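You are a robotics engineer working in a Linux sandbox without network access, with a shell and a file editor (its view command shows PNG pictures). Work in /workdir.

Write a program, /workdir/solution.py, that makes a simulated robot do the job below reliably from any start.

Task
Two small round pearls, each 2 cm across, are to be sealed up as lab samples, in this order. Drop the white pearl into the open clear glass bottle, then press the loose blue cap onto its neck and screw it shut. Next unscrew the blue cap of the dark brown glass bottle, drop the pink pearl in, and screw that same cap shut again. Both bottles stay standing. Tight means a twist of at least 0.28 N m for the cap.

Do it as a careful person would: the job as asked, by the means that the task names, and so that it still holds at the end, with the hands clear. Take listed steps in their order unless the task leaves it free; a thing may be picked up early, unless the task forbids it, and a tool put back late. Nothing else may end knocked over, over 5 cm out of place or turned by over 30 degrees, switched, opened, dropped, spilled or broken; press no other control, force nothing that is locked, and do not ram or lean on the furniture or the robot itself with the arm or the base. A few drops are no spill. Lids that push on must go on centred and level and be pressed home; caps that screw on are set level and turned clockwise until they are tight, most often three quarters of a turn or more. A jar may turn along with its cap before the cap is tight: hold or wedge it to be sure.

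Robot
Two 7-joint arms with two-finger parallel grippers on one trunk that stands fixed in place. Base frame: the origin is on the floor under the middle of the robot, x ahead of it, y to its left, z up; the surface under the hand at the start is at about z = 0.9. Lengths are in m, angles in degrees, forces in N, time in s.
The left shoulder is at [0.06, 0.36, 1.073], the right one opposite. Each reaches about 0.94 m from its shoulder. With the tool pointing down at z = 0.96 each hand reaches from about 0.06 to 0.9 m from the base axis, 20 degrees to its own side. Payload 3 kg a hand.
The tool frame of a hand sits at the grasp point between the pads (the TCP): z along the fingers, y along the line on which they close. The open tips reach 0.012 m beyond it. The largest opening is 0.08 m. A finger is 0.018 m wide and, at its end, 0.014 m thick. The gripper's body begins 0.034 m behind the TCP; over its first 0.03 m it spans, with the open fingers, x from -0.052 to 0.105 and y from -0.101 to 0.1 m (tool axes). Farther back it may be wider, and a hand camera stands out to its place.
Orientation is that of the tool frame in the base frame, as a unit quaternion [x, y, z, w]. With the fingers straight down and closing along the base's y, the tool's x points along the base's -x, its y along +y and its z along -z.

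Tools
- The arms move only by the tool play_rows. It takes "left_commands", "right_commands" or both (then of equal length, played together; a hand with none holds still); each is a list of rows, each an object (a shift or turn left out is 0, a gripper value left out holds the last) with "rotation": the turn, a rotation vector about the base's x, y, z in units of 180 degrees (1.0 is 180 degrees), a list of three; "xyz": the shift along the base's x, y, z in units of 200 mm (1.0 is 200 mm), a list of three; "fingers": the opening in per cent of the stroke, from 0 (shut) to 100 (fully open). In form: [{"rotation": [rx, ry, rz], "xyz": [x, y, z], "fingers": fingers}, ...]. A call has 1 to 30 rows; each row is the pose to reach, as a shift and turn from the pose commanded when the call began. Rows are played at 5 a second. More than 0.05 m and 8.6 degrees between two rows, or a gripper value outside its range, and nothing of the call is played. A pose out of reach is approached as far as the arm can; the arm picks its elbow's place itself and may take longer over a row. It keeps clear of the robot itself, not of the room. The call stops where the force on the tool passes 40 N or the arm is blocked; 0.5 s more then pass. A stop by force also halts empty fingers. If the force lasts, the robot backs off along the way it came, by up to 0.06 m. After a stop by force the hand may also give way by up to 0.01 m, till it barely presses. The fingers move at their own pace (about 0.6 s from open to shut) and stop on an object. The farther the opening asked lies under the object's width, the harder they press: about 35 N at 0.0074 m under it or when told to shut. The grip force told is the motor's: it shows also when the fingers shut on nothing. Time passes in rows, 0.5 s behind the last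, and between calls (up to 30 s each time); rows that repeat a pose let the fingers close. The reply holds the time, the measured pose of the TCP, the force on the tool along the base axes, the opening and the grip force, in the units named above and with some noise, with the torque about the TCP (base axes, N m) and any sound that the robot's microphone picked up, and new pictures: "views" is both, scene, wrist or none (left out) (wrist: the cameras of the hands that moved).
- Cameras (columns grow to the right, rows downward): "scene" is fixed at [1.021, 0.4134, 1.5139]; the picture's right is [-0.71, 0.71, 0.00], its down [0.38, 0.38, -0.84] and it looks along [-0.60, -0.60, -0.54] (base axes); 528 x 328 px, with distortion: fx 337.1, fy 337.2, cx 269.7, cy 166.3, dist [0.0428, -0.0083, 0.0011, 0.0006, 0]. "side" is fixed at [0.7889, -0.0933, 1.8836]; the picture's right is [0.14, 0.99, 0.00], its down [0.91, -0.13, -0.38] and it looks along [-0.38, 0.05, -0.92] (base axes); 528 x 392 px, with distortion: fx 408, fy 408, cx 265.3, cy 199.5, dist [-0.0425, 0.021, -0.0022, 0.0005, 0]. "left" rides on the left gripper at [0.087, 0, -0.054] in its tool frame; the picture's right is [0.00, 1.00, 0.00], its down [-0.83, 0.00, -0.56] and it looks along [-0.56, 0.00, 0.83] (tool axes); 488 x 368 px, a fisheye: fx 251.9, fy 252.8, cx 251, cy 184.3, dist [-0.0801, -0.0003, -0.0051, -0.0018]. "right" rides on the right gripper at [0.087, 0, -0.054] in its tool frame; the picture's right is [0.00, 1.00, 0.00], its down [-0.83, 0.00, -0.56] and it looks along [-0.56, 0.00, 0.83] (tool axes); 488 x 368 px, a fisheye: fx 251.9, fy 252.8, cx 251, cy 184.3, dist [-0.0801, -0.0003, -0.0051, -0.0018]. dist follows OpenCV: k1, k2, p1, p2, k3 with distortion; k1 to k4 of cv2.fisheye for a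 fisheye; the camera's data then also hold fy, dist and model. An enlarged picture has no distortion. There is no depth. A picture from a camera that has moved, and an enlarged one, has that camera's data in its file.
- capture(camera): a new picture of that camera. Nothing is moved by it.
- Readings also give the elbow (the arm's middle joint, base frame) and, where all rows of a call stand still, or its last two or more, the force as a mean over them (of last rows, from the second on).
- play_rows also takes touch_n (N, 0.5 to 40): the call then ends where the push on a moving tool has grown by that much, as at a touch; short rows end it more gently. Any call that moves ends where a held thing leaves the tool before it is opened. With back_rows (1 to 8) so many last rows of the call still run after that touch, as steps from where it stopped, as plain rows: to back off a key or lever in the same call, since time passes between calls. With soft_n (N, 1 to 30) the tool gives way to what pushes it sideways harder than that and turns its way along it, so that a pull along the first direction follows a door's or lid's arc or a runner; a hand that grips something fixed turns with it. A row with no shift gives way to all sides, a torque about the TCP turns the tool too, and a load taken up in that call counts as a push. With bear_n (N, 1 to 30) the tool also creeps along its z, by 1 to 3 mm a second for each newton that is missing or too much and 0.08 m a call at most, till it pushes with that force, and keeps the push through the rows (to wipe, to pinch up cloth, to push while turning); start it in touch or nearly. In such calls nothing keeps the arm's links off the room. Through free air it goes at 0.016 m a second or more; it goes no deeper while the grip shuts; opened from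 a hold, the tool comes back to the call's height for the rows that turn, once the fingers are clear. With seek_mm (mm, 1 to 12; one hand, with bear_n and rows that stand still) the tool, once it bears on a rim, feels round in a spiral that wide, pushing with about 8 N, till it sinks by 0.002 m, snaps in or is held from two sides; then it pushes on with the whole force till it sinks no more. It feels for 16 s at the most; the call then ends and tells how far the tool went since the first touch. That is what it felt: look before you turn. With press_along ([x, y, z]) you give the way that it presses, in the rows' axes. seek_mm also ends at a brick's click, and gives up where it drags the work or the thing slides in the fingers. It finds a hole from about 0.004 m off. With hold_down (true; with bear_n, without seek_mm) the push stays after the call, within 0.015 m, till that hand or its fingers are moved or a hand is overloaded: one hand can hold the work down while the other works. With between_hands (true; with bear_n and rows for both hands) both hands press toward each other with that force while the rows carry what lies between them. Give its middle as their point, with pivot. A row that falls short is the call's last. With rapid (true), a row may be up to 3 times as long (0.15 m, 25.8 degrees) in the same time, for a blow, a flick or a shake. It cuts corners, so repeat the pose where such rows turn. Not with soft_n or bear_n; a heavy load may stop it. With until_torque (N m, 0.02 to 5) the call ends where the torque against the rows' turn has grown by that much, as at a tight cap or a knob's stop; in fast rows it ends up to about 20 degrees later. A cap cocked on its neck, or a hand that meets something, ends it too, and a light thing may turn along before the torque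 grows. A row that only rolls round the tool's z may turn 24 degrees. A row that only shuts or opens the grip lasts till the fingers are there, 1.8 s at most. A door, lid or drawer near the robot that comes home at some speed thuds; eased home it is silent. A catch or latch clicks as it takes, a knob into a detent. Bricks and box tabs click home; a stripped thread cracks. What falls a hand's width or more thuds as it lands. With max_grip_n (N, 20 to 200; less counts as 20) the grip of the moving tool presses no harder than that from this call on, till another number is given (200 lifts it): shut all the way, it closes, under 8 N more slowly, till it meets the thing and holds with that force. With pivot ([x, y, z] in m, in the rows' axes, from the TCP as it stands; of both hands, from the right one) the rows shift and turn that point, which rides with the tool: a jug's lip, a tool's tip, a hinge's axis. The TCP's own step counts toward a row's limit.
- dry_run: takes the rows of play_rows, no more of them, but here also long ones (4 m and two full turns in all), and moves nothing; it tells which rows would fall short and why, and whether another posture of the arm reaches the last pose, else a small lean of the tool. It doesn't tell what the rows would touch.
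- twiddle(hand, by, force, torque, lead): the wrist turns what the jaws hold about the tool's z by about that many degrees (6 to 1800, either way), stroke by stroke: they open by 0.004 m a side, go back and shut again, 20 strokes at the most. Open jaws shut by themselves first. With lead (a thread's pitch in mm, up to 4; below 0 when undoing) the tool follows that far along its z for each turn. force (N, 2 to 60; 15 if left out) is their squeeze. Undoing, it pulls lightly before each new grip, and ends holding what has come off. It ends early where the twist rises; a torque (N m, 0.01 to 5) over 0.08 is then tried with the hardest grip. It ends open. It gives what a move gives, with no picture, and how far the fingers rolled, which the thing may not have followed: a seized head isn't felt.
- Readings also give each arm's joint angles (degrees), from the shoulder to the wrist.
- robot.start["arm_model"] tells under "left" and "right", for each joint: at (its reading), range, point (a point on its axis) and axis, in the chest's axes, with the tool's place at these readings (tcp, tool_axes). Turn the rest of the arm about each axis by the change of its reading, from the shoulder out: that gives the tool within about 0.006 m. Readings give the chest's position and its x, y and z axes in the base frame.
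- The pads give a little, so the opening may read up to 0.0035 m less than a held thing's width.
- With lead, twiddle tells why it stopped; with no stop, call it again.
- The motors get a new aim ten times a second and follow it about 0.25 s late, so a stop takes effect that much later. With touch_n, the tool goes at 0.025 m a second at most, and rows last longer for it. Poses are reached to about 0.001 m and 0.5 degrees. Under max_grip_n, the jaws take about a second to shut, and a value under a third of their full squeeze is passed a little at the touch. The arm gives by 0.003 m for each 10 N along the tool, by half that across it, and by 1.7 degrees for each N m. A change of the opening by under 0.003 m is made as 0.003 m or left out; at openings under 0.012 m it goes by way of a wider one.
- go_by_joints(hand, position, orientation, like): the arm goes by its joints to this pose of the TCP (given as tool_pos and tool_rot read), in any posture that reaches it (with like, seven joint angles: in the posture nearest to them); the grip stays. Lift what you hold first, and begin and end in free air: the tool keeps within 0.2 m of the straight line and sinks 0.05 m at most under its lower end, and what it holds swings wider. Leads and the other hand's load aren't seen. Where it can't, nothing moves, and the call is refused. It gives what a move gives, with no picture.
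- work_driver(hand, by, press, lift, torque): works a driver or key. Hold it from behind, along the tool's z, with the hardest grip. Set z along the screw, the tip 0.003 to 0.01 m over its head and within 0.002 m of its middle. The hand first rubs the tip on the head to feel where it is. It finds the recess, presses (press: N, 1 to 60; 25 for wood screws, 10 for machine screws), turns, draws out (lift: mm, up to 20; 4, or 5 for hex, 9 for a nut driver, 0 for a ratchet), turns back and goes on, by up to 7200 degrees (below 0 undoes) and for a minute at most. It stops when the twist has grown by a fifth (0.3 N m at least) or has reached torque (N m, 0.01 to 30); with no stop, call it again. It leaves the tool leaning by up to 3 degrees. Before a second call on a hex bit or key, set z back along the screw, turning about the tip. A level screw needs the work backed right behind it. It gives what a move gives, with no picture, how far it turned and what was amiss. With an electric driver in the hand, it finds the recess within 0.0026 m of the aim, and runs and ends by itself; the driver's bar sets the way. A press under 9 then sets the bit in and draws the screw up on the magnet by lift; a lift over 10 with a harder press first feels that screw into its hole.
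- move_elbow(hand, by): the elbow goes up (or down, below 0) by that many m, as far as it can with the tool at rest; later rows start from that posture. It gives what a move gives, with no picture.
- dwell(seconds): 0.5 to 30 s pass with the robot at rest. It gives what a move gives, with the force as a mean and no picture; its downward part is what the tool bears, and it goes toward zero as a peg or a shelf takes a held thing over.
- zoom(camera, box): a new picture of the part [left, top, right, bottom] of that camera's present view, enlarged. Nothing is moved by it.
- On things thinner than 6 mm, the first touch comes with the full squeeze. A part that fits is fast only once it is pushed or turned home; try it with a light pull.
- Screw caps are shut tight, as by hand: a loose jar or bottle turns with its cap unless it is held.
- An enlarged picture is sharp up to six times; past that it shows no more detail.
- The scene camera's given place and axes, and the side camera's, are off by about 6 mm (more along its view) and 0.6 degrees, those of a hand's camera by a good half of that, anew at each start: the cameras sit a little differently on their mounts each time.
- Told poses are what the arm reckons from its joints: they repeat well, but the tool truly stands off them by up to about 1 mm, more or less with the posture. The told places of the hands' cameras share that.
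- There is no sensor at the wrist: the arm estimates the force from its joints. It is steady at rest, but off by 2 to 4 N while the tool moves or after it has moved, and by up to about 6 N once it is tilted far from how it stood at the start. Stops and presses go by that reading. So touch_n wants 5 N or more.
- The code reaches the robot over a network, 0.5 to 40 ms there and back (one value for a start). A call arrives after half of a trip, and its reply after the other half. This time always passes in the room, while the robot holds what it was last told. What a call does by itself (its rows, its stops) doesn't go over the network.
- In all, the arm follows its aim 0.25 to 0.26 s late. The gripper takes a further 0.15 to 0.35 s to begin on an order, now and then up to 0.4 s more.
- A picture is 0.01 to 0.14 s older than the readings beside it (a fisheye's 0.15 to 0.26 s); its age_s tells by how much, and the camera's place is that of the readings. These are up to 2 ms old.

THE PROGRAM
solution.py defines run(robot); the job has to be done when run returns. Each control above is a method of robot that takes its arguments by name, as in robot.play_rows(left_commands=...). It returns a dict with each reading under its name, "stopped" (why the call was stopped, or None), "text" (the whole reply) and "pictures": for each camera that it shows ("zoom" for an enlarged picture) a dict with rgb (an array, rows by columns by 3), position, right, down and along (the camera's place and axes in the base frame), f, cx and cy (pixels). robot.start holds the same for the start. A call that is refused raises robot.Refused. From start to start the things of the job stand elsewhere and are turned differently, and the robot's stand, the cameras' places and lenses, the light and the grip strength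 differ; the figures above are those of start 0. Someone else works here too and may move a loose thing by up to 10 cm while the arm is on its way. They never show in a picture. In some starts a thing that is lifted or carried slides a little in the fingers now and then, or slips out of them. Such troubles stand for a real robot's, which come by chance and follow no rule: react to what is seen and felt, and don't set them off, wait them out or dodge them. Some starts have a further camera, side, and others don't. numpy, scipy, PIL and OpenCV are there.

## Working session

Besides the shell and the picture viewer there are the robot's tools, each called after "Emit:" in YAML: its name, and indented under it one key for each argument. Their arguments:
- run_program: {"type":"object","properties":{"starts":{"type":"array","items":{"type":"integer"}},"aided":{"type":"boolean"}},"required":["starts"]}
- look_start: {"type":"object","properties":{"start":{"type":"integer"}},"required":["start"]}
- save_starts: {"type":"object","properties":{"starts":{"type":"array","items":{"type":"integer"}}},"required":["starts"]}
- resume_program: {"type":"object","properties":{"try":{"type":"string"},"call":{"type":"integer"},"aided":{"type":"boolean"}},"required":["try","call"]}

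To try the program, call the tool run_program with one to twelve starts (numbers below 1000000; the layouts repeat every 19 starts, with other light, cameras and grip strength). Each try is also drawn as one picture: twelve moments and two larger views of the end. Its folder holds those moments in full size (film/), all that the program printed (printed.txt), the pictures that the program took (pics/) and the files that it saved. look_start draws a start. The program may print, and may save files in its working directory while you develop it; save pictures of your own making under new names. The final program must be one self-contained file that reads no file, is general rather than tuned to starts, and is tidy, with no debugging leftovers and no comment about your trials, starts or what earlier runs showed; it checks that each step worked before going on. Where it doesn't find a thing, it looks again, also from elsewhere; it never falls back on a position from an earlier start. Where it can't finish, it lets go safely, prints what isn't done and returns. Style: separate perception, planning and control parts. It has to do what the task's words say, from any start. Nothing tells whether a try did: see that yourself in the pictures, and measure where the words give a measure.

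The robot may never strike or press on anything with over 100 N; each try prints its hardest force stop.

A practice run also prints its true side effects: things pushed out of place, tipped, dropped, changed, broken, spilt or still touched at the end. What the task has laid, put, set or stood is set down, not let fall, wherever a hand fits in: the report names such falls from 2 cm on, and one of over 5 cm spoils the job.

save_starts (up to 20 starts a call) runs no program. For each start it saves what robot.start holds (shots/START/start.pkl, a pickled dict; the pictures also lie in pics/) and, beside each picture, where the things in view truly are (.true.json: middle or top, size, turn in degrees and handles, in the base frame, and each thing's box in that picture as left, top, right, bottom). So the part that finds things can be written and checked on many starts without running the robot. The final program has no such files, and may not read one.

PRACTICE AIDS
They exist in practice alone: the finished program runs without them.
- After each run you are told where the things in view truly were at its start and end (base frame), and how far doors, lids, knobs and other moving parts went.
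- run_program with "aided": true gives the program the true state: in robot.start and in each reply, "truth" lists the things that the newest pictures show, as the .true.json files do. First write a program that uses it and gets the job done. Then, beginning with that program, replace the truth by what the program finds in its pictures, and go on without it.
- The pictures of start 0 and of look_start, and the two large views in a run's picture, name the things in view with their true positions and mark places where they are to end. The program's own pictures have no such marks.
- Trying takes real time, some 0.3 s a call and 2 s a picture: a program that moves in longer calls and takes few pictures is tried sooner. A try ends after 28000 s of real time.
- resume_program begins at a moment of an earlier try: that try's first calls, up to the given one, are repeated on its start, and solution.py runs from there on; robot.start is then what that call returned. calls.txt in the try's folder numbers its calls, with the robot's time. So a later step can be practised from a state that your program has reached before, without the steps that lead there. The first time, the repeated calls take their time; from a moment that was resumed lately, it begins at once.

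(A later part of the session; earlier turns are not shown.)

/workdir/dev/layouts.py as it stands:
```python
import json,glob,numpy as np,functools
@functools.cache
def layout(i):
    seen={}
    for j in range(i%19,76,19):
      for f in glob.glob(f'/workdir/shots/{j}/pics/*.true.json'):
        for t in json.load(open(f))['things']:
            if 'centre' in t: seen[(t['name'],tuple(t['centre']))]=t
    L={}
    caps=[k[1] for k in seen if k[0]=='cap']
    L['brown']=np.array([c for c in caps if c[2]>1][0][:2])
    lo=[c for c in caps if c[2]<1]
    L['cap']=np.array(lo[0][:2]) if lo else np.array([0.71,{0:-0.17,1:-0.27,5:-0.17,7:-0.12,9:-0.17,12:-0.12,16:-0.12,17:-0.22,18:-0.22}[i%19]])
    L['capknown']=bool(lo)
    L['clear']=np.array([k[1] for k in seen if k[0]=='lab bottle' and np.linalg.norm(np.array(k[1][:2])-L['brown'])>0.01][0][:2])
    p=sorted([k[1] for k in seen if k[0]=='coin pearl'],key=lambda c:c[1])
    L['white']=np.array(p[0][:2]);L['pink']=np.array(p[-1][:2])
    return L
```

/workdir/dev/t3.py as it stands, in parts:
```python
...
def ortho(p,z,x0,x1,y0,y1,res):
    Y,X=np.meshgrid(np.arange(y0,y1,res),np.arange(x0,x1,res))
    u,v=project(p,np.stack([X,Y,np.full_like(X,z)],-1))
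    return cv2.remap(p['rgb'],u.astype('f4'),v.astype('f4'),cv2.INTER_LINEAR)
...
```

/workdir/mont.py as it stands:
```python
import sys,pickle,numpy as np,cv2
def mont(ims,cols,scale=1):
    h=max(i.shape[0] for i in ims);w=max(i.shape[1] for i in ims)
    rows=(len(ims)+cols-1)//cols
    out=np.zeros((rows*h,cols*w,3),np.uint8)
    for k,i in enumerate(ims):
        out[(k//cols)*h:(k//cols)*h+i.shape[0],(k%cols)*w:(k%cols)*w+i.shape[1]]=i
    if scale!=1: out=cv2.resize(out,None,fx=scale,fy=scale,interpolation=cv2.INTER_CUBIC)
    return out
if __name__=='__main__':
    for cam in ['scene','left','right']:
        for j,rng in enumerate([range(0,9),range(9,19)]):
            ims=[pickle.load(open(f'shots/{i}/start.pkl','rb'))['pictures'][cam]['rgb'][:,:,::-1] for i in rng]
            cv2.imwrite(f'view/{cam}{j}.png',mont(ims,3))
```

View /workdir/view/a.png

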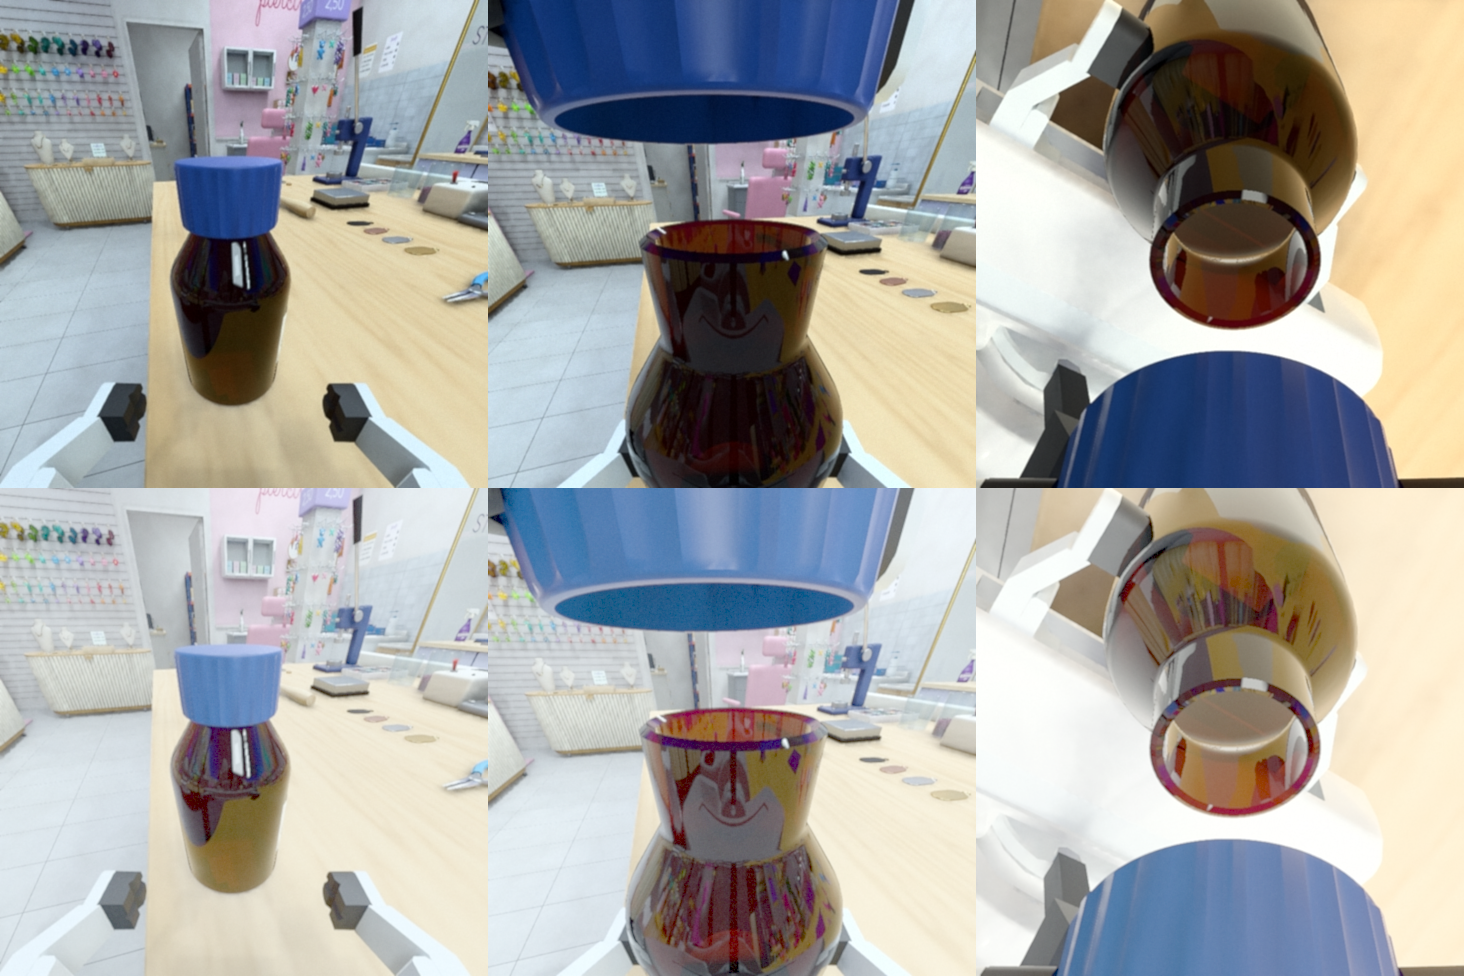

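```bash
cd /workdir/dev; cat > t5.py <<'E'
import pickle,cv2,sys,numpy as np
from layouts import layout
from t3 import project,ortho
rows={'white':[],'pink':[],'cap':[],'wood':[],'brown':[]}
for i in range(76):
    s=pickle.load(open(f'../shots/{i}/start.pkl','rb'));L=layout(i)
    for c in ('left','right'):
        p=s['pictures'][c]
        o=ortho(p,0.9,0.5,0.95,-0.5,0.5,0.005); w=np.median(o.reshape(-1,3),0); rows['wood'].append(w)
        for n,z in (('white',0.907),('pink',0.907),('cap',0.92),('brown',0.95)):
            x,y=L[n]
            if abs(y-p['position'][1])>0.4: continue
            o=ortho(p,z,x-.03,x+.03,y-.03,y+.03,0.001).astype(float)
            bg=np.median(o.reshape(-1,3),0)
            t=cv2.GaussianBlur(o,(0,0),3)
            f=np.log(t[...,2]+8)-np.log(t[...,0]+8); f[:20]=f[40:]=-9;f[:,:20]=f[:,40:]=-9
            k=np.unravel_index(f.argmax(),f.shape)
            rows[n].append(np.r_[t[k],bg if n in('white','pink') else w,i])
np.set_printoptions(precision=2,suppress=True,linewidth=150)
P=[0,2,10,50,90,98,100]
w=np.array(rows['wood']);print('wood',np.percentile(np.c_[w,np.log(w[:,0]/w[:,1]),np.log(w[:,1]/w[:,2])],P,axis=0),sep='\n')
for n in ('white','pink','cap','brown'):
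    a=np.array(rows[n]);d=np.log(a[:,:3]+8)-np.log(a[:,3:6]+8)
    print(n,len(a),'rgb, dr dg db, b-g, r-g, b-r');print(np.percentile(np.c_[a[:,:3],d,d[:,2]-d[:,1],d[:,0]-d[:,1],d[:,2]-d[:,0]],P,axis=0))
E
python3 t5.py
```

```text
wood
[[184.   151.   111.    -0.1    0.1 ]
 [187.06 163.06 125.     0.08   0.18]
 [202.1  172.1  130.1    0.12   0.22]
 [223.   191.75 148.5    0.16   0.26]
 [247.   211.   165.     0.2    0.3 ]
 [254.   215.98 174.98   0.21   0.32]
 [254.   231.   191.     0.23   0.34]]
white 116 rgb, dr dg db, b-g, r-g, b-r
[[184.58 182.45 173.7   -0.03   0.07   0.26   0.12  -0.18   0.24]
 [195.38 190.56 177.54   0.     0.11   0.31   0.16  -0.17   0.27]
 [213.64 209.11 193.96   0.02   0.15   0.33   0.17  -0.14   0.28]
 [239.05 232.48 220.73   0.07   0.18   0.37   0.19  -0.12   0.31]
 [254.45 251.71 239.7    0.11   0.23   0.42   0.2   -0.11   0.33]
 [254.8  254.06 249.91   0.13   0.25   0.45   0.22  -0.1    0.37]
 [254.94 254.54 253.41   0.15   0.28   0.47   0.25  -0.07   0.38]]
pink 90 rgb, dr dg db, b-g, r-g, b-r
[[191.89 153.94 152.56  -0.    -0.06   0.16   0.14  -0.01   0.12]
 [199.26 159.34 161.77   0.    -0.05   0.18   0.2    0.02   0.15]
 [214.1  170.85 170.42   0.02  -0.03   0.22   0.24   0.04   0.19]
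 [236.82 191.09 193.67   0.05  -0.     0.26   0.26   0.05   0.21]
 [252.81 204.26 210.15   0.08   0.03   0.3    0.28   0.06   0.23]
 [254.58 215.76 219.79   0.09   0.04   0.32   0.29   0.06   0.25]
 [254.68 221.37 228.52   0.18   0.16   0.33   0.29   0.07   0.28]]
cap 108 rgb, dr dg db, b-g, r-g, b-r
[[ 37.23  49.35  94.04  -1.69  -1.25  -0.46  -0.01  -0.56  -0.01]
 [ 43.05  58.2  104.23  -1.54  -1.16  -0.36  -0.    -0.53   0.  ]
 [ 60.35  84.53 143.47  -1.19  -0.68   0.02   0.65  -0.47   0.98]
 [ 75.04  99.27 162.62  -1.02  -0.62   0.1    0.73  -0.4    1.12]
 [ 97.62 120.65 188.32  -0.86  -0.52   0.14   0.78  -0.33   1.25]
 [221.09 189.7  202.07  -0.04  -0.03   0.17   0.8   -0.01   1.31]
 [235.63 200.32 209.92   0.01   0.02   0.19   0.87   0.01   1.35]]
brown 126 rgb, dr dg db, b-g, r-g, b-r
[[ 13.77   2.19   4.14  -2.3   -2.87  -2.52  -0.7   -0.46  -1.01]
 [ 16.17   6.39   4.41  -2.23  -2.62  -2.4   -0.53  -0.44  -0.77]
 [ 20.09   9.67   8.07  -2.07  -2.41  -2.25   0.01  -0.33  -0.39]
 [ 30.1   16.48  16.43  -1.82  -2.12  -1.81   0.35   0.25   0.04]
 [ 51.1   61.24 103.3   -1.42  -1.08  -0.32   0.77   0.48   1.11]
 [ 81.82 107.21 156.21  -0.96  -0.58   0.08   0.84   0.62   1.26]
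 [146.59 127.31 183.3   -0.44  -0.38   0.19   0.89   0.71   1.31]]
```

```bash
cd /workdir; grep -n -A8 "hold posture" runs/005_start10/printed.txt runs/009_start10/printed.txt | cut -c1-330; sed -n 1,14p runs/006_start10/printed.txt | cut -c1-420; cat dev/e1.py | tail -3; tail -30 runs/005_start10/printed.txt | cut -c1-300 | head -12
```

```text
runs/005_start10/printed.txt:22:hold posture [ 29.  28.  12. 114. 133.  49.  23.] 0.9294864914200113
runs/005_start10/printed.txt-23-[ -9.  -3.  46. 123. 116.  43.  53.]
runs/005_start10/printed.txt-24-joints l 31.3 [0.5253, -0.0873, 1.1864] yaw 105.2 F [1.7, 1.2, 1.3] T [-0.04, 0.11, -0.2] w 0.08 g 0.1 q [-7, -3, 45, 123, 116, 43, 53] {}
runs/005_start10/printed.txt-25-rows l 33.4 [0.5253, -0.0876, 0.9674] yaw 104.8 F [1.7, 0.9, 0.7] T [-0.18, 0.23, -0.19] w 0.08 g 0.0 q [-4, 25, 42, 125, 126, 46, 16] {}
runs/005_start10/printed.txt-26-   truth coin pearl [0.544, -0.161, 0.911] -158.0 0
runs/005_start10/printed.txt-27-   truth lab bottle [0.545, -0.161, 0.968] -90.0 0
runs/005_start10/printed.txt-28-rows l 36.7 [0.5431, -0.1541, 0.9566] yaw 105.0 F [2.7, 1.1, 0.9] T [-0.04, 0.1, -0.39] w 0.08 g 0.2 q [4, 35, 40, 112, 128, 39, 14] {}
runs/005_start10/printed.txt-29-rows l 38.2 [0.5431, -0.154, 0.9564] yaw 104.9 F [2.7, 2.3, 0.8] T [-0.1, 0.14, -0.44] w 0.0675 g 28.1 q [4, 35, 40, 112, 128, 39, 14] {}
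runs/005_start10/printed.txt-30-   truth coin pearl [0.543, -0.161, 0.911] -158.0 0
--
runs/009_start10/printed.txt:14:hold posture [ 29.  44.  23.  90. 134.  39.  19.] 0.9207606286772102
runs/009_start10/printed.txt-15-[ 20.  15.  29. 103. 122.  32.  43.]
runs/009_start10/printed.txt-16-joints r 23.0 [0.5479, 0.1986, 1.1832] yaw -105.1 F [2.2, 1.0, 0.5] T [-0.27, -0.2, 0.41] w 0.08 g 0.1 q [22, 15, 26, 103, 123, 32, 44] {}
runs/009_start10/printed.txt-17-rows r 25.1 [0.5472, 0.1989, 0.9635] yaw -104.9 F [0.4, 0.4, 1.7] T [-0.09, -0.21, 0.24] w 0.08 g 0.1 q [21, 35, 25, 106, 134, 46, 17] {}
runs/009_start10/printed.txt-18-   truth lab bottle [0.567, 0.27, 0.968] 93.0 0
runs/009_start10/printed.txt-19-   truth cap [0.567, 0.27, 1.029] 93.0 0
runs/009_start10/printed.txt-20-rows r 28.4 [0.5656, 0.266, 0.9569] yaw -105.0 F [2.8, 1.5, 1.8] T [-0.25, -0.13, 0.45] w 0.08 g 0.1 q [27, 45, 25, 90, 133, 38, 18] {}
runs/009_start10/printed.txt-21-rows r 29.1 [0.5669, 0.2661, 0.9584] yaw -105.0 F [1.6, 2.1, 0.9] T [-0.15, -0.22, 0.27] w 0.08 g 0.0 q [27, 45, 25, 90, 133, 38, 18] {}
runs/009_start10/printed.txt-22-rows r 30.8 [0.5668, 0.266, 0.9585] yaw -105.0 F [2.0, 2.5, 1.1] T [-0.17, -0.23, 0.3] w 0.0679 g 28.0 q [27, 45, 25, 90, 133, 38, 18] {}
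['stopped', 'text', 'time_s', 'chest position', 'chest axes', '3.29 times; it has an f, cx and cy of its own', 'truth', 'pictures', 'arm_model']
dwell l 43.9 [0.5433, -0.1538, 0.9568] yaw 104.9 F [2.1, 3.1, 0.7] T [-0.08, 0.1, -0.44] w 0.0675 g 28.1 q [4, 35, 40, 112, 128, 39, 14] {}
dwell r 43.9 [0.5445, -0.1604, 1.0703] yaw 105.2 F [1.3, 0.8, -0.2] T [-0.09, 0.12, 0.11] w 0.0472 g 28.1 q [19, -4, 3, 123, 0, 60, -83] 
rows r 44.8 [0.5441, -0.1614, 1.0557] yaw 105.2 F [-0.8, 1.4, -0.5] T [-0.09, -0.13, 0.16] w 0.0472 g 28.1 q [19, -3, 3, 125, 0, 58, -83] {}
   truth coin pearl [0.543, -0.161, 0.911] -158.0 0
   truth lab bottle [0.544, -0.161, 0.968] -90.0 0
   truth cap [0.545, -0.162, 1.053] -165.0 1
rows l 46.1 [0.5433, -0.1537, 0.9568] yaw 104.9 F [2.4, 2.7, 0.2] T [-0.16, 0.02, -0.41] w 0.0675 g 27.8 q [4, 35, 40, 112, 128, 39, 14] {'stopped': "stopped in row 4 (right hand): the force on the tool changed by as much as was asked; the commanded pose now lies on the row's line, as far along as the tool got"}
rows r 46.1 [0.544, -0.161, 1.052] yaw 105.2 F [1.6, -0.9, -0.8] T [0.06, 0.13, 0.15] w 0.0472 g 28.4 q [19, -3, 3, 125, 0, 58, -83] 
   truth coin pearl [0.543, -0.161, 0.911] -158.0 0
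   truth lab bottle [0.544, -0.161, 0.968] -90.0 0
   truth cap [0.545, -0.162, 1.049] -165.0 1
rows l 48.6 [0.5434, -0.1537, 0.9569] yaw 104.9 F [4.0, 3.0, -0.2] T [-0.19, 0.11, -0.44] w 0.0675 g 28.1 q [4, 35, 40, 112, 128, 39, 14] {}
rows r 48.6 [0.5443, -0.1609, 1.0517] yaw 105.3 F [-2.6, -3.2, 10.6] T [0.36, 0.17, 0.19] w 0.0472 g 28.2 q [19, -3, 3, 125, 1, 58, -84] 
    x.move('right',np.r_[C,1.07],R,step=0.02)
    x.zoomat('right',np.r_[C,1.05],80)
    x.zoomat('scene',np.r_[C,1.0],50)
rows r 15.5 [0.5447, -0.1613, 1.0994] yaw 135.2 F [-0.8, 0.5, -3.1] T [0.07, -0.18, 0.13] w 0.0694 g 0.1 q [12, -5, 10, 120, 1, 65, -114] {}
   truth coin pearl [0.544, -0.161, 0.911] -158.0 0
   truth lab bottle [0.545, -0.161, 0.968] -90.0 0
rows r 19.4 [0.7108, -0.1697, 1.1007] yaw -0.3 F [-1.4, -0.8, -0.1] T [0.11, -0.15, 0.19] w 0.0694 g 0.1 q [16, 23, 1, 83, -1, 75, 17] {}
rows r 20.7 [0.7092, -0.1701, 0.9606] yaw 0.5 F [1.8, 0.7, -0.9] T [0.04, 0.31, 0.1] w 0.0694 g 0.1 q [15, 28, 1, 96, -1, 56, 16] {}
   truth cap [0.71, -0.17, 0.913] 90.0 0
rows r 21.9 [0.7098, -0.1702, 0.9166] yaw 0.0 F [-0.5, -0.9, 1.0] T [0.2, 0.0, 0.22] w 0.0694 g 0.0 q [15, 32, 1, 96, -1, 52, 17] {}
rows r 24.1 [0.7099, -0.1703, 0.9161] yaw 0.0 F [-2.1, 0.0, -0.9] T [0.06, -0.05, 0.23] w 0.0472 g 28.4 q [15, 32, 1, 96, -1, 52, 17] {}
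rows r 26.2 [0.7106, -0.17, 1.1503] yaw -0.1 F [1.0, 0.5, -0.8] T [0.17, 0.15, 0.13] w 0.0472 g 28.4 q [15, 23, 2, 76, -1, 82, 17] {}
rows r 27.9 [0.5993, -0.3499, 1.2004] yaw -0.0 F [0.9, -1.4, -1.1] T [0.22, 0.02, 0.13] w 0.0472 g 28.3 q [6, -4, -5, 104, 0, 80, 1] {}
hold posture [ 29.  28.  12. 114. 133.  49.  23.] 0.9294864914200113
[ -9.  -3.  46. 123. 116.  43.  53.]
```

```bash
cd /workdir; ls runs/008_start10 runs/009_start10; cut -c1-230 runs/008_start10/printed.txt | tail -42; echo; cut -c1-230 runs/009_start10/printed.txt | sed -n '3,12p;28,62p'
```

```text
runs/008_start10:
calls.txt
film
film.png
pics
printed.txt
solution.py

runs/009_start10:
calls.txt
film
film.png
pics
printed.txt
solution.py
   truth lab bottle [0.543, -0.162, 0.968] -90.0 0
   truth cap [0.543, -0.162, 1.031] -4.0 0
yaw 140.0 1.0353 TzR 0.1 TzL -0.31 0.0472 0.0675 [('lab', [0.543, -0.162, 0.968], -90.0), ('cap', [0.543, -0.162, 1.031], -3.0)] None None
yaw 131.8 1.0353 TzR 0.14 TzL -0.31 0.0472 0.0675 [('lab', [0.543, -0.162, 0.968], -90.0), ('cap', [0.543, -0.162, 1.031], -12.0)] None None
yaw 123.9 1.0352 TzR 0.26 TzL -0.32 0.0472 0.0675 [('lab', [0.543, -0.162, 0.968], -90.0), ('cap', [0.543, -0.162, 1.031], -19.0)] None None
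yaw 115.8 1.0351 TzR 0.11 TzL -0.31 0.0472 0.0675 [('lab', [0.543, -0.162, 0.968], -90.0), ('cap', [0.543, -0.162, 1.031], -28.0)] None None
yaw 107.8 1.035 TzR 0.21 TzL -0.32 0.0472 0.0675 [('lab', [0.543, -0.162, 0.968], -90.0), ('cap', [0.543, -0.162, 1.031], -36.0)] None None
yaw 99.7 1.0349 TzR 0.28 TzL -0.33 0.0472 0.0675 [('lab', [0.543, -0.162, 0.968], -90.0), ('cap', [0.543, -0.162, 1.03], -44.0)] None None
yaw 91.8 1.0349 TzR 0.28 TzL -0.2 0.0472 0.0675 [('lab', [0.543, -0.162, 0.968], -90.0), ('cap', [0.543, -0.162, 1.03], -52.0)] None None
yaw 83.7 1.0348 TzR 0.21 TzL -0.19 0.0472 0.0675 [('lab', [0.543, -0.162, 0.968], -90.0), ('cap', [0.543, -0.162, 1.03], -60.0)] None None
yaw 75.7 1.0348 TzR 0.18 TzL -0.24 0.0472 0.0675 [('lab', [0.543, -0.162, 0.968], -90.0), ('cap', [0.543, -0.162, 1.03], -68.0)] None None
yaw 67.8 1.0352 TzR 0.14 TzL -0.25 0.0472 0.0675 [('lab', [0.543, -0.162, 0.969], -90.0), ('cap', [0.544, -0.162, 1.031], -76.0)] None None
yaw 140.1 1.0353 TzR 0.3 TzL -0.14 0.0468 0.0675 [('lab', [0.543, -0.162, 0.968], -90.0), ('cap', [0.543, -0.162, 1.03], -75.0)] None None
yaw 132.0 1.0352 TzR 0.31 TzL -0.21 0.0468 0.0675 [('lab', [0.543, -0.162, 0.968], -91.0), ('cap', [0.543, -0.162, 1.03], -83.0)] None None
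yaw 124.1 1.0351 TzR 0.2 TzL -0.21 0.0468 0.0675 [('lab', [0.543, -0.162, 0.968], -91.0), ('cap', [0.543, -0.162, 1.03], -91.0)] None None
yaw 115.9 1.035 TzR 0.13 TzL -0.2 0.0468 0.0675 [('lab', [0.543, -0.162, 0.968], -91.0), ('cap', [0.543, -0.162, 1.03], -100.0)] None None
yaw 108.2 1.0349 TzR 0.18 TzL -0.21 0.0468 0.0675 [('lab', [0.543, -0.162, 0.968], -91.0), ('cap', [0.543, -0.162, 1.03], -107.0)] None None
yaw 100.2 1.0348 TzR 0.26 TzL -0.19 0.0468 0.0675 [('lab', [0.543, -0.162, 0.968], -91.0), ('cap', [0.543, -0.162, 1.03], -115.0)] None None
yaw 92.1 1.0348 TzR 0.19 TzL -0.22 0.0468 0.0675 [('lab', [0.543, -0.162, 0.968], -90.0), ('cap', [0.544, -0.162, 1.03], -123.0)] None None
yaw 84.0 1.0347 TzR 0.16 TzL -0.2 0.0468 0.0675 [('lab', [0.543, -0.162, 0.968], -90.0), ('cap', [0.544, -0.162, 1.03], -131.0)] None None
yaw 76.2 1.0347 TzR 0.29 TzL -0.19 0.0468 0.0675 [('lab', [0.543, -0.162, 0.968], -90.0), ('cap', [0.543, -0.162, 1.03], -139.0)] None None
yaw 68.2 1.0347 TzR 0.27 TzL -0.19 0.0468 0.0675 [('lab', [0.543, -0.162, 0.968], -91.0), ('cap', [0.543, -0.162, 1.03], -147.0)] None None
yaw 139.8 1.0351 TzR 0.13 TzL -0.18 0.0464 0.0675 [('lab', [0.543, -0.162, 0.968], -90.0), ('cap', [0.543, -0.162, 1.029], -147.0)] None None
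yaw 131.6 1.035 TzR 0.15 TzL -0.18 0.0464 0.0675 [('lab', [0.543, -0.162, 0.968], -91.0), ('cap', [0.543, -0.162, 1.029], -155.0)] None None
yaw 123.7 1.0349 TzR 0.21 TzL -0.19 0.0464 0.0675 [('lab', [0.543, -0.162, 0.968], -91.0), ('cap', [0.543, -0.162, 1.029], -163.0)] None None
yaw 115.7 1.0349 TzR 0.21 TzL -0.16 0.0464 0.0675 [('lab', [0.543, -0.162, 0.968], -91.0), ('cap', [0.543, -0.162, 1.029], -171.0)] None None
yaw 108.0 1.0348 TzR 0.05 TzL -0.27 0.0464 0.0675 [('lab', [0.543, -0.162, 0.968], -91.0), ('cap', [0.543, -0.162, 1.029], -179.0)] None None
yaw 100.3 1.0347 TzR 0.54 TzL -0.47 0.0464 0.0675 [('lab', [0.543, -0.162, 0.968], -91.0), ('cap', [0.543, -0.162, 1.029], 174.0)] None None
yaw 92.4 1.0347 TzR 0.53 TzL -0.57 0.0464 0.0675 [('lab', [0.543, -0.162, 0.968], -91.0), ('cap', [0.543, -0.162, 1.029], 166.0)] None None
yaw 84.6 1.0347 TzR 0.62 TzL -0.67 0.0464 0.0675 [('lab', [0.543, -0.162, 0.968], -91.0), ('cap', [0.543, -0.161, 1.029], 158.0)] None None
yaw 77.9 1.0348 TzR 1.29 TzL -1.23 0.046 0.0675 [('lab', [0.543, -0.161, 0.968], -92.0), ('cap', [0.543, -0.161, 1.029], 157.0)] None None
yaw 69.7 1.0352 TzR 1.12 TzL -1.15 0.0468 0.0675 [('lab', [0.543, -0.162, 0.968], -92.0), ('cap', [0.543, -0.162, 1.029], 157.0)] None None
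yaw 139.8 1.0351 TzR 0.23 TzL -0.14 0.0468 0.0675 [('lab', [0.543, -0.162, 0.968], -91.0), ('cap', [0.543, -0.162, 1.029], 159.0)] None None
yaw 133.6 1.0352 TzR 1.18 TzL -1.16 0.046 0.0675 [('lab', [0.542, -0.161, 0.968], -93.0), ('cap', [0.542, -0.161, 1.029], 157.0)] None None
yaw 125.4 1.0353 TzR 0.98 TzL -1.04 0.0468 0.0675 [('lab', [0.542, -0.162, 0.968], -92.0), ('cap', [0.542, -0.161, 1.029], 157.0)] None None
yaw 117.7 1.0354 TzR 1.02 TzL -1.06 0.0472 0.0675 [('lab', [0.542, -0.161, 0.968], -92.0), ('cap', [0.543, -0.161, 1.029], 157.0)] None None
yaw 109.1 1.0354 TzR 0.78 TzL -0.66 0.046 0.0675 [('lab', [0.542, -0.161, 0.968], -92.0), ('cap', [0.543, -0.161, 1.029], 157.0)] None None
yaw 101.9 1.0352 TzR 1.3 TzL -1.09 0.0464 0.0675 [('lab', [0.542, -0.161, 0.968], -92.0), ('cap', [0.543, -0.161, 1.029], 157.0)] None None
yaw 93.5 1.0352 TzR 1.01 TzL -1.24 0.0472 0.0675 [('lab', [0.543, -0.161, 0.968], -92.0), ('cap', [0.543, -0.161, 1.029], 157.0)] None None
yaw 85.1 1.0352 TzR 0.8 TzL -0.85 0.0464 0.0675 [('lab', [0.543, -0.161, 0.968], -92.0), ('cap', [0.543, -0.161, 1.029], 157.0)] None None
yaw 78.2 1.0352 TzR 1.27 TzL -1.36 0.046 0.0675 [('lab', [0.543, -0.161, 0.968], -93.0), ('cap', [0.543, -0.161, 1.029], 157.0)] None None
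yaw 69.6 1.0354 TzR 1.2 TzL -1.07 0.0468 0.0675 [('lab', [0.543, -0.161, 0.968], -92.0), ('cap', [0.543, -0.161, 1.029], 157.0)] None None

rows l 4.9 [0.5672, 0.2704, 1.0358] yaw -0.0 F [0.0, 0.8, 0.2] T [-0.07, 0.15, 0.03] w 0.0468 g 28.3 q [10, -3, 0, 128, 0, 55, 10] {}
yaw -0.0 1.0357 F 15.2 TzL -0.01 TzR 0.0 0.0468 0.08 [('lab', [0.567, 0.27, 0.968], 93.0), ('cap', [0.567, 0.27, 1.029], 93.0)] None None
yaw 5.7 1.0359 F 14.0 TzL 0.06 TzR 0.01 0.0468 0.08 [('lab', [0.567, 0.268, 0.968], 98.0), ('cap', [0.567, 0.268, 1.029], 98.0)] None None
yaw 11.9 1.0356 F 13.1 TzL -0.11 TzR 0.0 0.0468 0.08 [('lab', [0.568, 0.268, 0.968], 105.0), ('cap', [0.568, 0.268, 1.029], 105.0)] None None
yaw 18.1 1.0357 F 14.8 TzL 0.08 TzR -0.02 0.0468 0.08 [('lab', [0.568, 0.27, 0.968], 111.0), ('cap', [0.568, 0.27, 1.029], 111.0)] None None
yaw 23.8 1.0357 F 13.4 TzL 0.11 TzR -0.03 0.0468 0.08 [('lab', [0.568, 0.27, 0.968], 116.0), ('cap', [0.568, 0.27, 1.029], 117.0)] None None
yaw 18.1 1.0357 F 15.1 TzL 0.19 TzR -0.02 0.0468 0.08 [('lab', [0.568, 0.27, 0.968], 111.0), ('cap', [0.568, 0.27, 1.029], 111.0)] None None
yaw 12.1 1.0357 F 14.2 TzL 0.11 TzR -0.01 0.0468 0.08 [('lab', [0.568, 0.269, 0.968], 105.0), ('cap', [0.568, 0.269, 1.029], 105.0)] None None
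yaw 6.3 1.0357 F 14.7 TzL 0.16 TzR -0.01 0.0468 0.08 [('lab', [0.568, 0.269, 0.968], 99.0), ('cap', [0.568, 0.269, 1.029], 99.0)] None None
yaw 0.2 1.0357 F 14.1 TzL 0.19 TzR -0.01 0.0468 0.08 [('lab', [0.568, 0.269, 0.968], 93.0), ('cap', [0.568, 0.269, 1.029], 93.0)] None None
   truth lab bottle [0.568, 0.269, 0.968] 92.0 0
   truth cap [0.568, 0.27, 1.029] 92.0 0
yaw -130.5 1.0344 F -1.0 TzL -0.43 TzR 0.67 0.046 0.0679 [('lab', [0.568, 0.269, 0.968], 93.0), ('cap', [0.568, 0.27, 1.029], 102.0)] None None
yaw -120.1 1.0345 F -1.3 TzL -0.15 TzR 0.51 0.046 0.0679 [('lab', [0.568, 0.27, 0.968], 93.0), ('cap', [0.568, 0.27, 1.029], 112.0)] None None
yaw -109.8 1.0346 F 0.8 TzL 0.04 TzR 0.34 0.046 0.0679 [('lab', [0.568, 0.27, 0.968], 92.0), ('cap', [0.568, 0.27, 1.029], 122.0)] None None
yaw -99.8 1.0347 F -0.5 TzL 0.01 TzR 0.21 0.046 0.0679 [('lab', [0.568, 0.27, 0.968], 92.0), ('cap', [0.568, 0.27, 1.029], 132.0)] None None
yaw -90.2 1.0348 F -1.2 TzL 0.03 TzR 0.18 0.046 0.0679 [('lab', [0.568, 0.27, 0.968], 92.0), ('cap', [0.567, 0.27, 1.029], 142.0)] None None
yaw -80.2 1.0349 F -1.1 TzL 0.03 TzR 0.29 0.046 0.0679 [('lab', [0.568, 0.27, 0.968], 92.0), ('cap', [0.568, 0.27, 1.029], 152.0)] None None
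yaw -69.8 1.035 F -0.6 TzL -0.05 TzR 0.25 0.046 0.0679 [('lab', [0.568, 0.27, 0.968], 92.0), ('cap', [0.567, 0.27, 1.03], 162.0)] None None
yaw -70.5 1.0359 F 1.3 TzL -0.01 TzR 0.35 0.0464 0.0679 [('lab', [0.568, 0.27, 0.968], 92.0), ('cap', [0.567, 0.27, 1.03], -128.0)] None None
yaw -70.5 1.0359 F -2.9 TzL -0.01 TzR 0.34 0.0464 0.0679 [('lab', [0.568, 0.27, 0.968], 92.0), ('cap', [0.567, 0.27, 1.03], -128.0)] None None
yaw -70.5 1.0359 F 0.7 TzL -0.01 TzR 0.33 0.0464 0.0679 [('lab', [0.568, 0.27, 0.968], 92.0), ('cap', [0.567, 0.27, 1.03], -128.0)] None None
yaw -70.0 1.0365 F -0.6 TzL -0.06 TzR 0.45 0.0472 0.0679 [('lab', [0.568, 0.27, 0.968], 92.0), ('cap', [0.568, 0.27, 1.031], -58.0)] None None
yaw -70.0 1.0367 F -3.7 TzL 0.06 TzR 0.36 0.0472 0.0679 [('lab', [0.568, 0.27, 0.968], 92.0), ('cap', [0.567, 0.27, 1.031], -58.0)] None None
yaw -70.0 1.0365 F -1.4 TzL 0.07 TzR 0.31 0.0472 0.0679 [('lab', [0.568, 0.27, 0.968], 92.0), ('cap', [0.567, 0.27, 1.031], -58.0)] None None
yaw -70.0 1.0389 F 1.8 TzL 0.07 TzR 0.39 0.0464 0.0679 [('lab', [0.568, 0.269, 0.968], 92.0), ('cap', [0.567, 0.27, 1.032], 11.0)] None None
yaw -70.0 1.0389 F -0.9 TzL 0.11 TzR 0.47 0.0464 0.0679 [('lab', [0.568, 0.27, 0.968], 92.0), ('cap', [0.567, 0.27, 1.032], 11.0)] None None
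yaw -70.0 1.0389 F 3.8 TzL 0.03 TzR 0.43 0.0464 0.0679 [('lab', [0.568, 0.27, 0.968], 92.0), ('cap', [0.567, 0.27, 1.032], 11.0)] None None
yaw -70.0 1.0369 F 0.1 TzL -0.01 TzR 0.5 0.0464 0.0675 [('lab', [0.568, 0.27, 0.968], 92.0), ('cap', [0.567, 0.27, 1.033], 81.0)] None None
yaw -70.0 1.0374 F -3.0 TzL -0.01 TzR 0.39 0.0464 0.0675 [('lab', [0.567, 0.27, 0.969], 92.0), ('cap', [0.567, 0.27, 1.033], 81.0)] None None
yaw -69.9 1.0372 F 1.5 TzL -0.01 TzR 0.47 0.0464 0.0675 [('lab', [0.568, 0.27, 0.968], 92.0), ('cap', [0.567, 0.271, 1.033], 81.0)] None None
yaw -70.0 1.0391 F 0.4 TzL 0.04 TzR 0.27 0.0468 0.0675 [('lab', [0.568, 0.269, 0.968], 92.0), ('cap', [0.568, 0.27, 1.034], 152.0)] None None
yaw -70.0 1.0392 F -3.8 TzL 0.03 TzR 0.26 0.0468 0.0675 [('lab', [0.568, 0.27, 0.968], 92.0), ('cap', [0.567, 0.27, 1.034], 152.0)] None None
yaw -70.0 1.0391 F 0.7 TzL 0.04 TzR 0.2 0.0468 0.0675 [('lab', [0.568, 0.27, 0.968], 92.0), ('cap', [0.567, 0.27, 1.034], 152.0)] None None
yaw -69.9 1.0389 F 0.5 TzL 0.06 TzR 0.05 0.0468 0.0675 [('lab', [0.568, 0.269, 0.968], 92.0), ('cap', [0.568, 0.271, 1.034], -139.0)] None None
yaw -69.9 1.0397 F -0.8 TzL 0.01 TzR 0.23 0.0468 0.0675 [('lab', [0.568, 0.27, 0.968], 92.0), ('cap', [0.567, 0.271, 1.035], -139.0)] None None
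yaw -70.0 1.0699 F -1.4 TzL 0.03 TzR 0.2 0.0468 0.0675 [('lab', [0.57, 0.269, 0.968], 92.0), ('cap', [0.566, 0.271, 1.065], -139.0)] None None
   truth lab bottle [0.57, 0.269, 0.968] 92.0 1
   truth cap [0.566, 0.271, 1.065] -139.0 1
   truth lab bottle [0.57, 0.269, 0.968] 92.0 1
   truth cap [0.566, 0.271, 1.065] -139.0 1
   truth lab bottle [0.569, 0.269, 0.968] 92.0 1
   truth cap [0.566, 0.271, 1.105] -139.0 1
```

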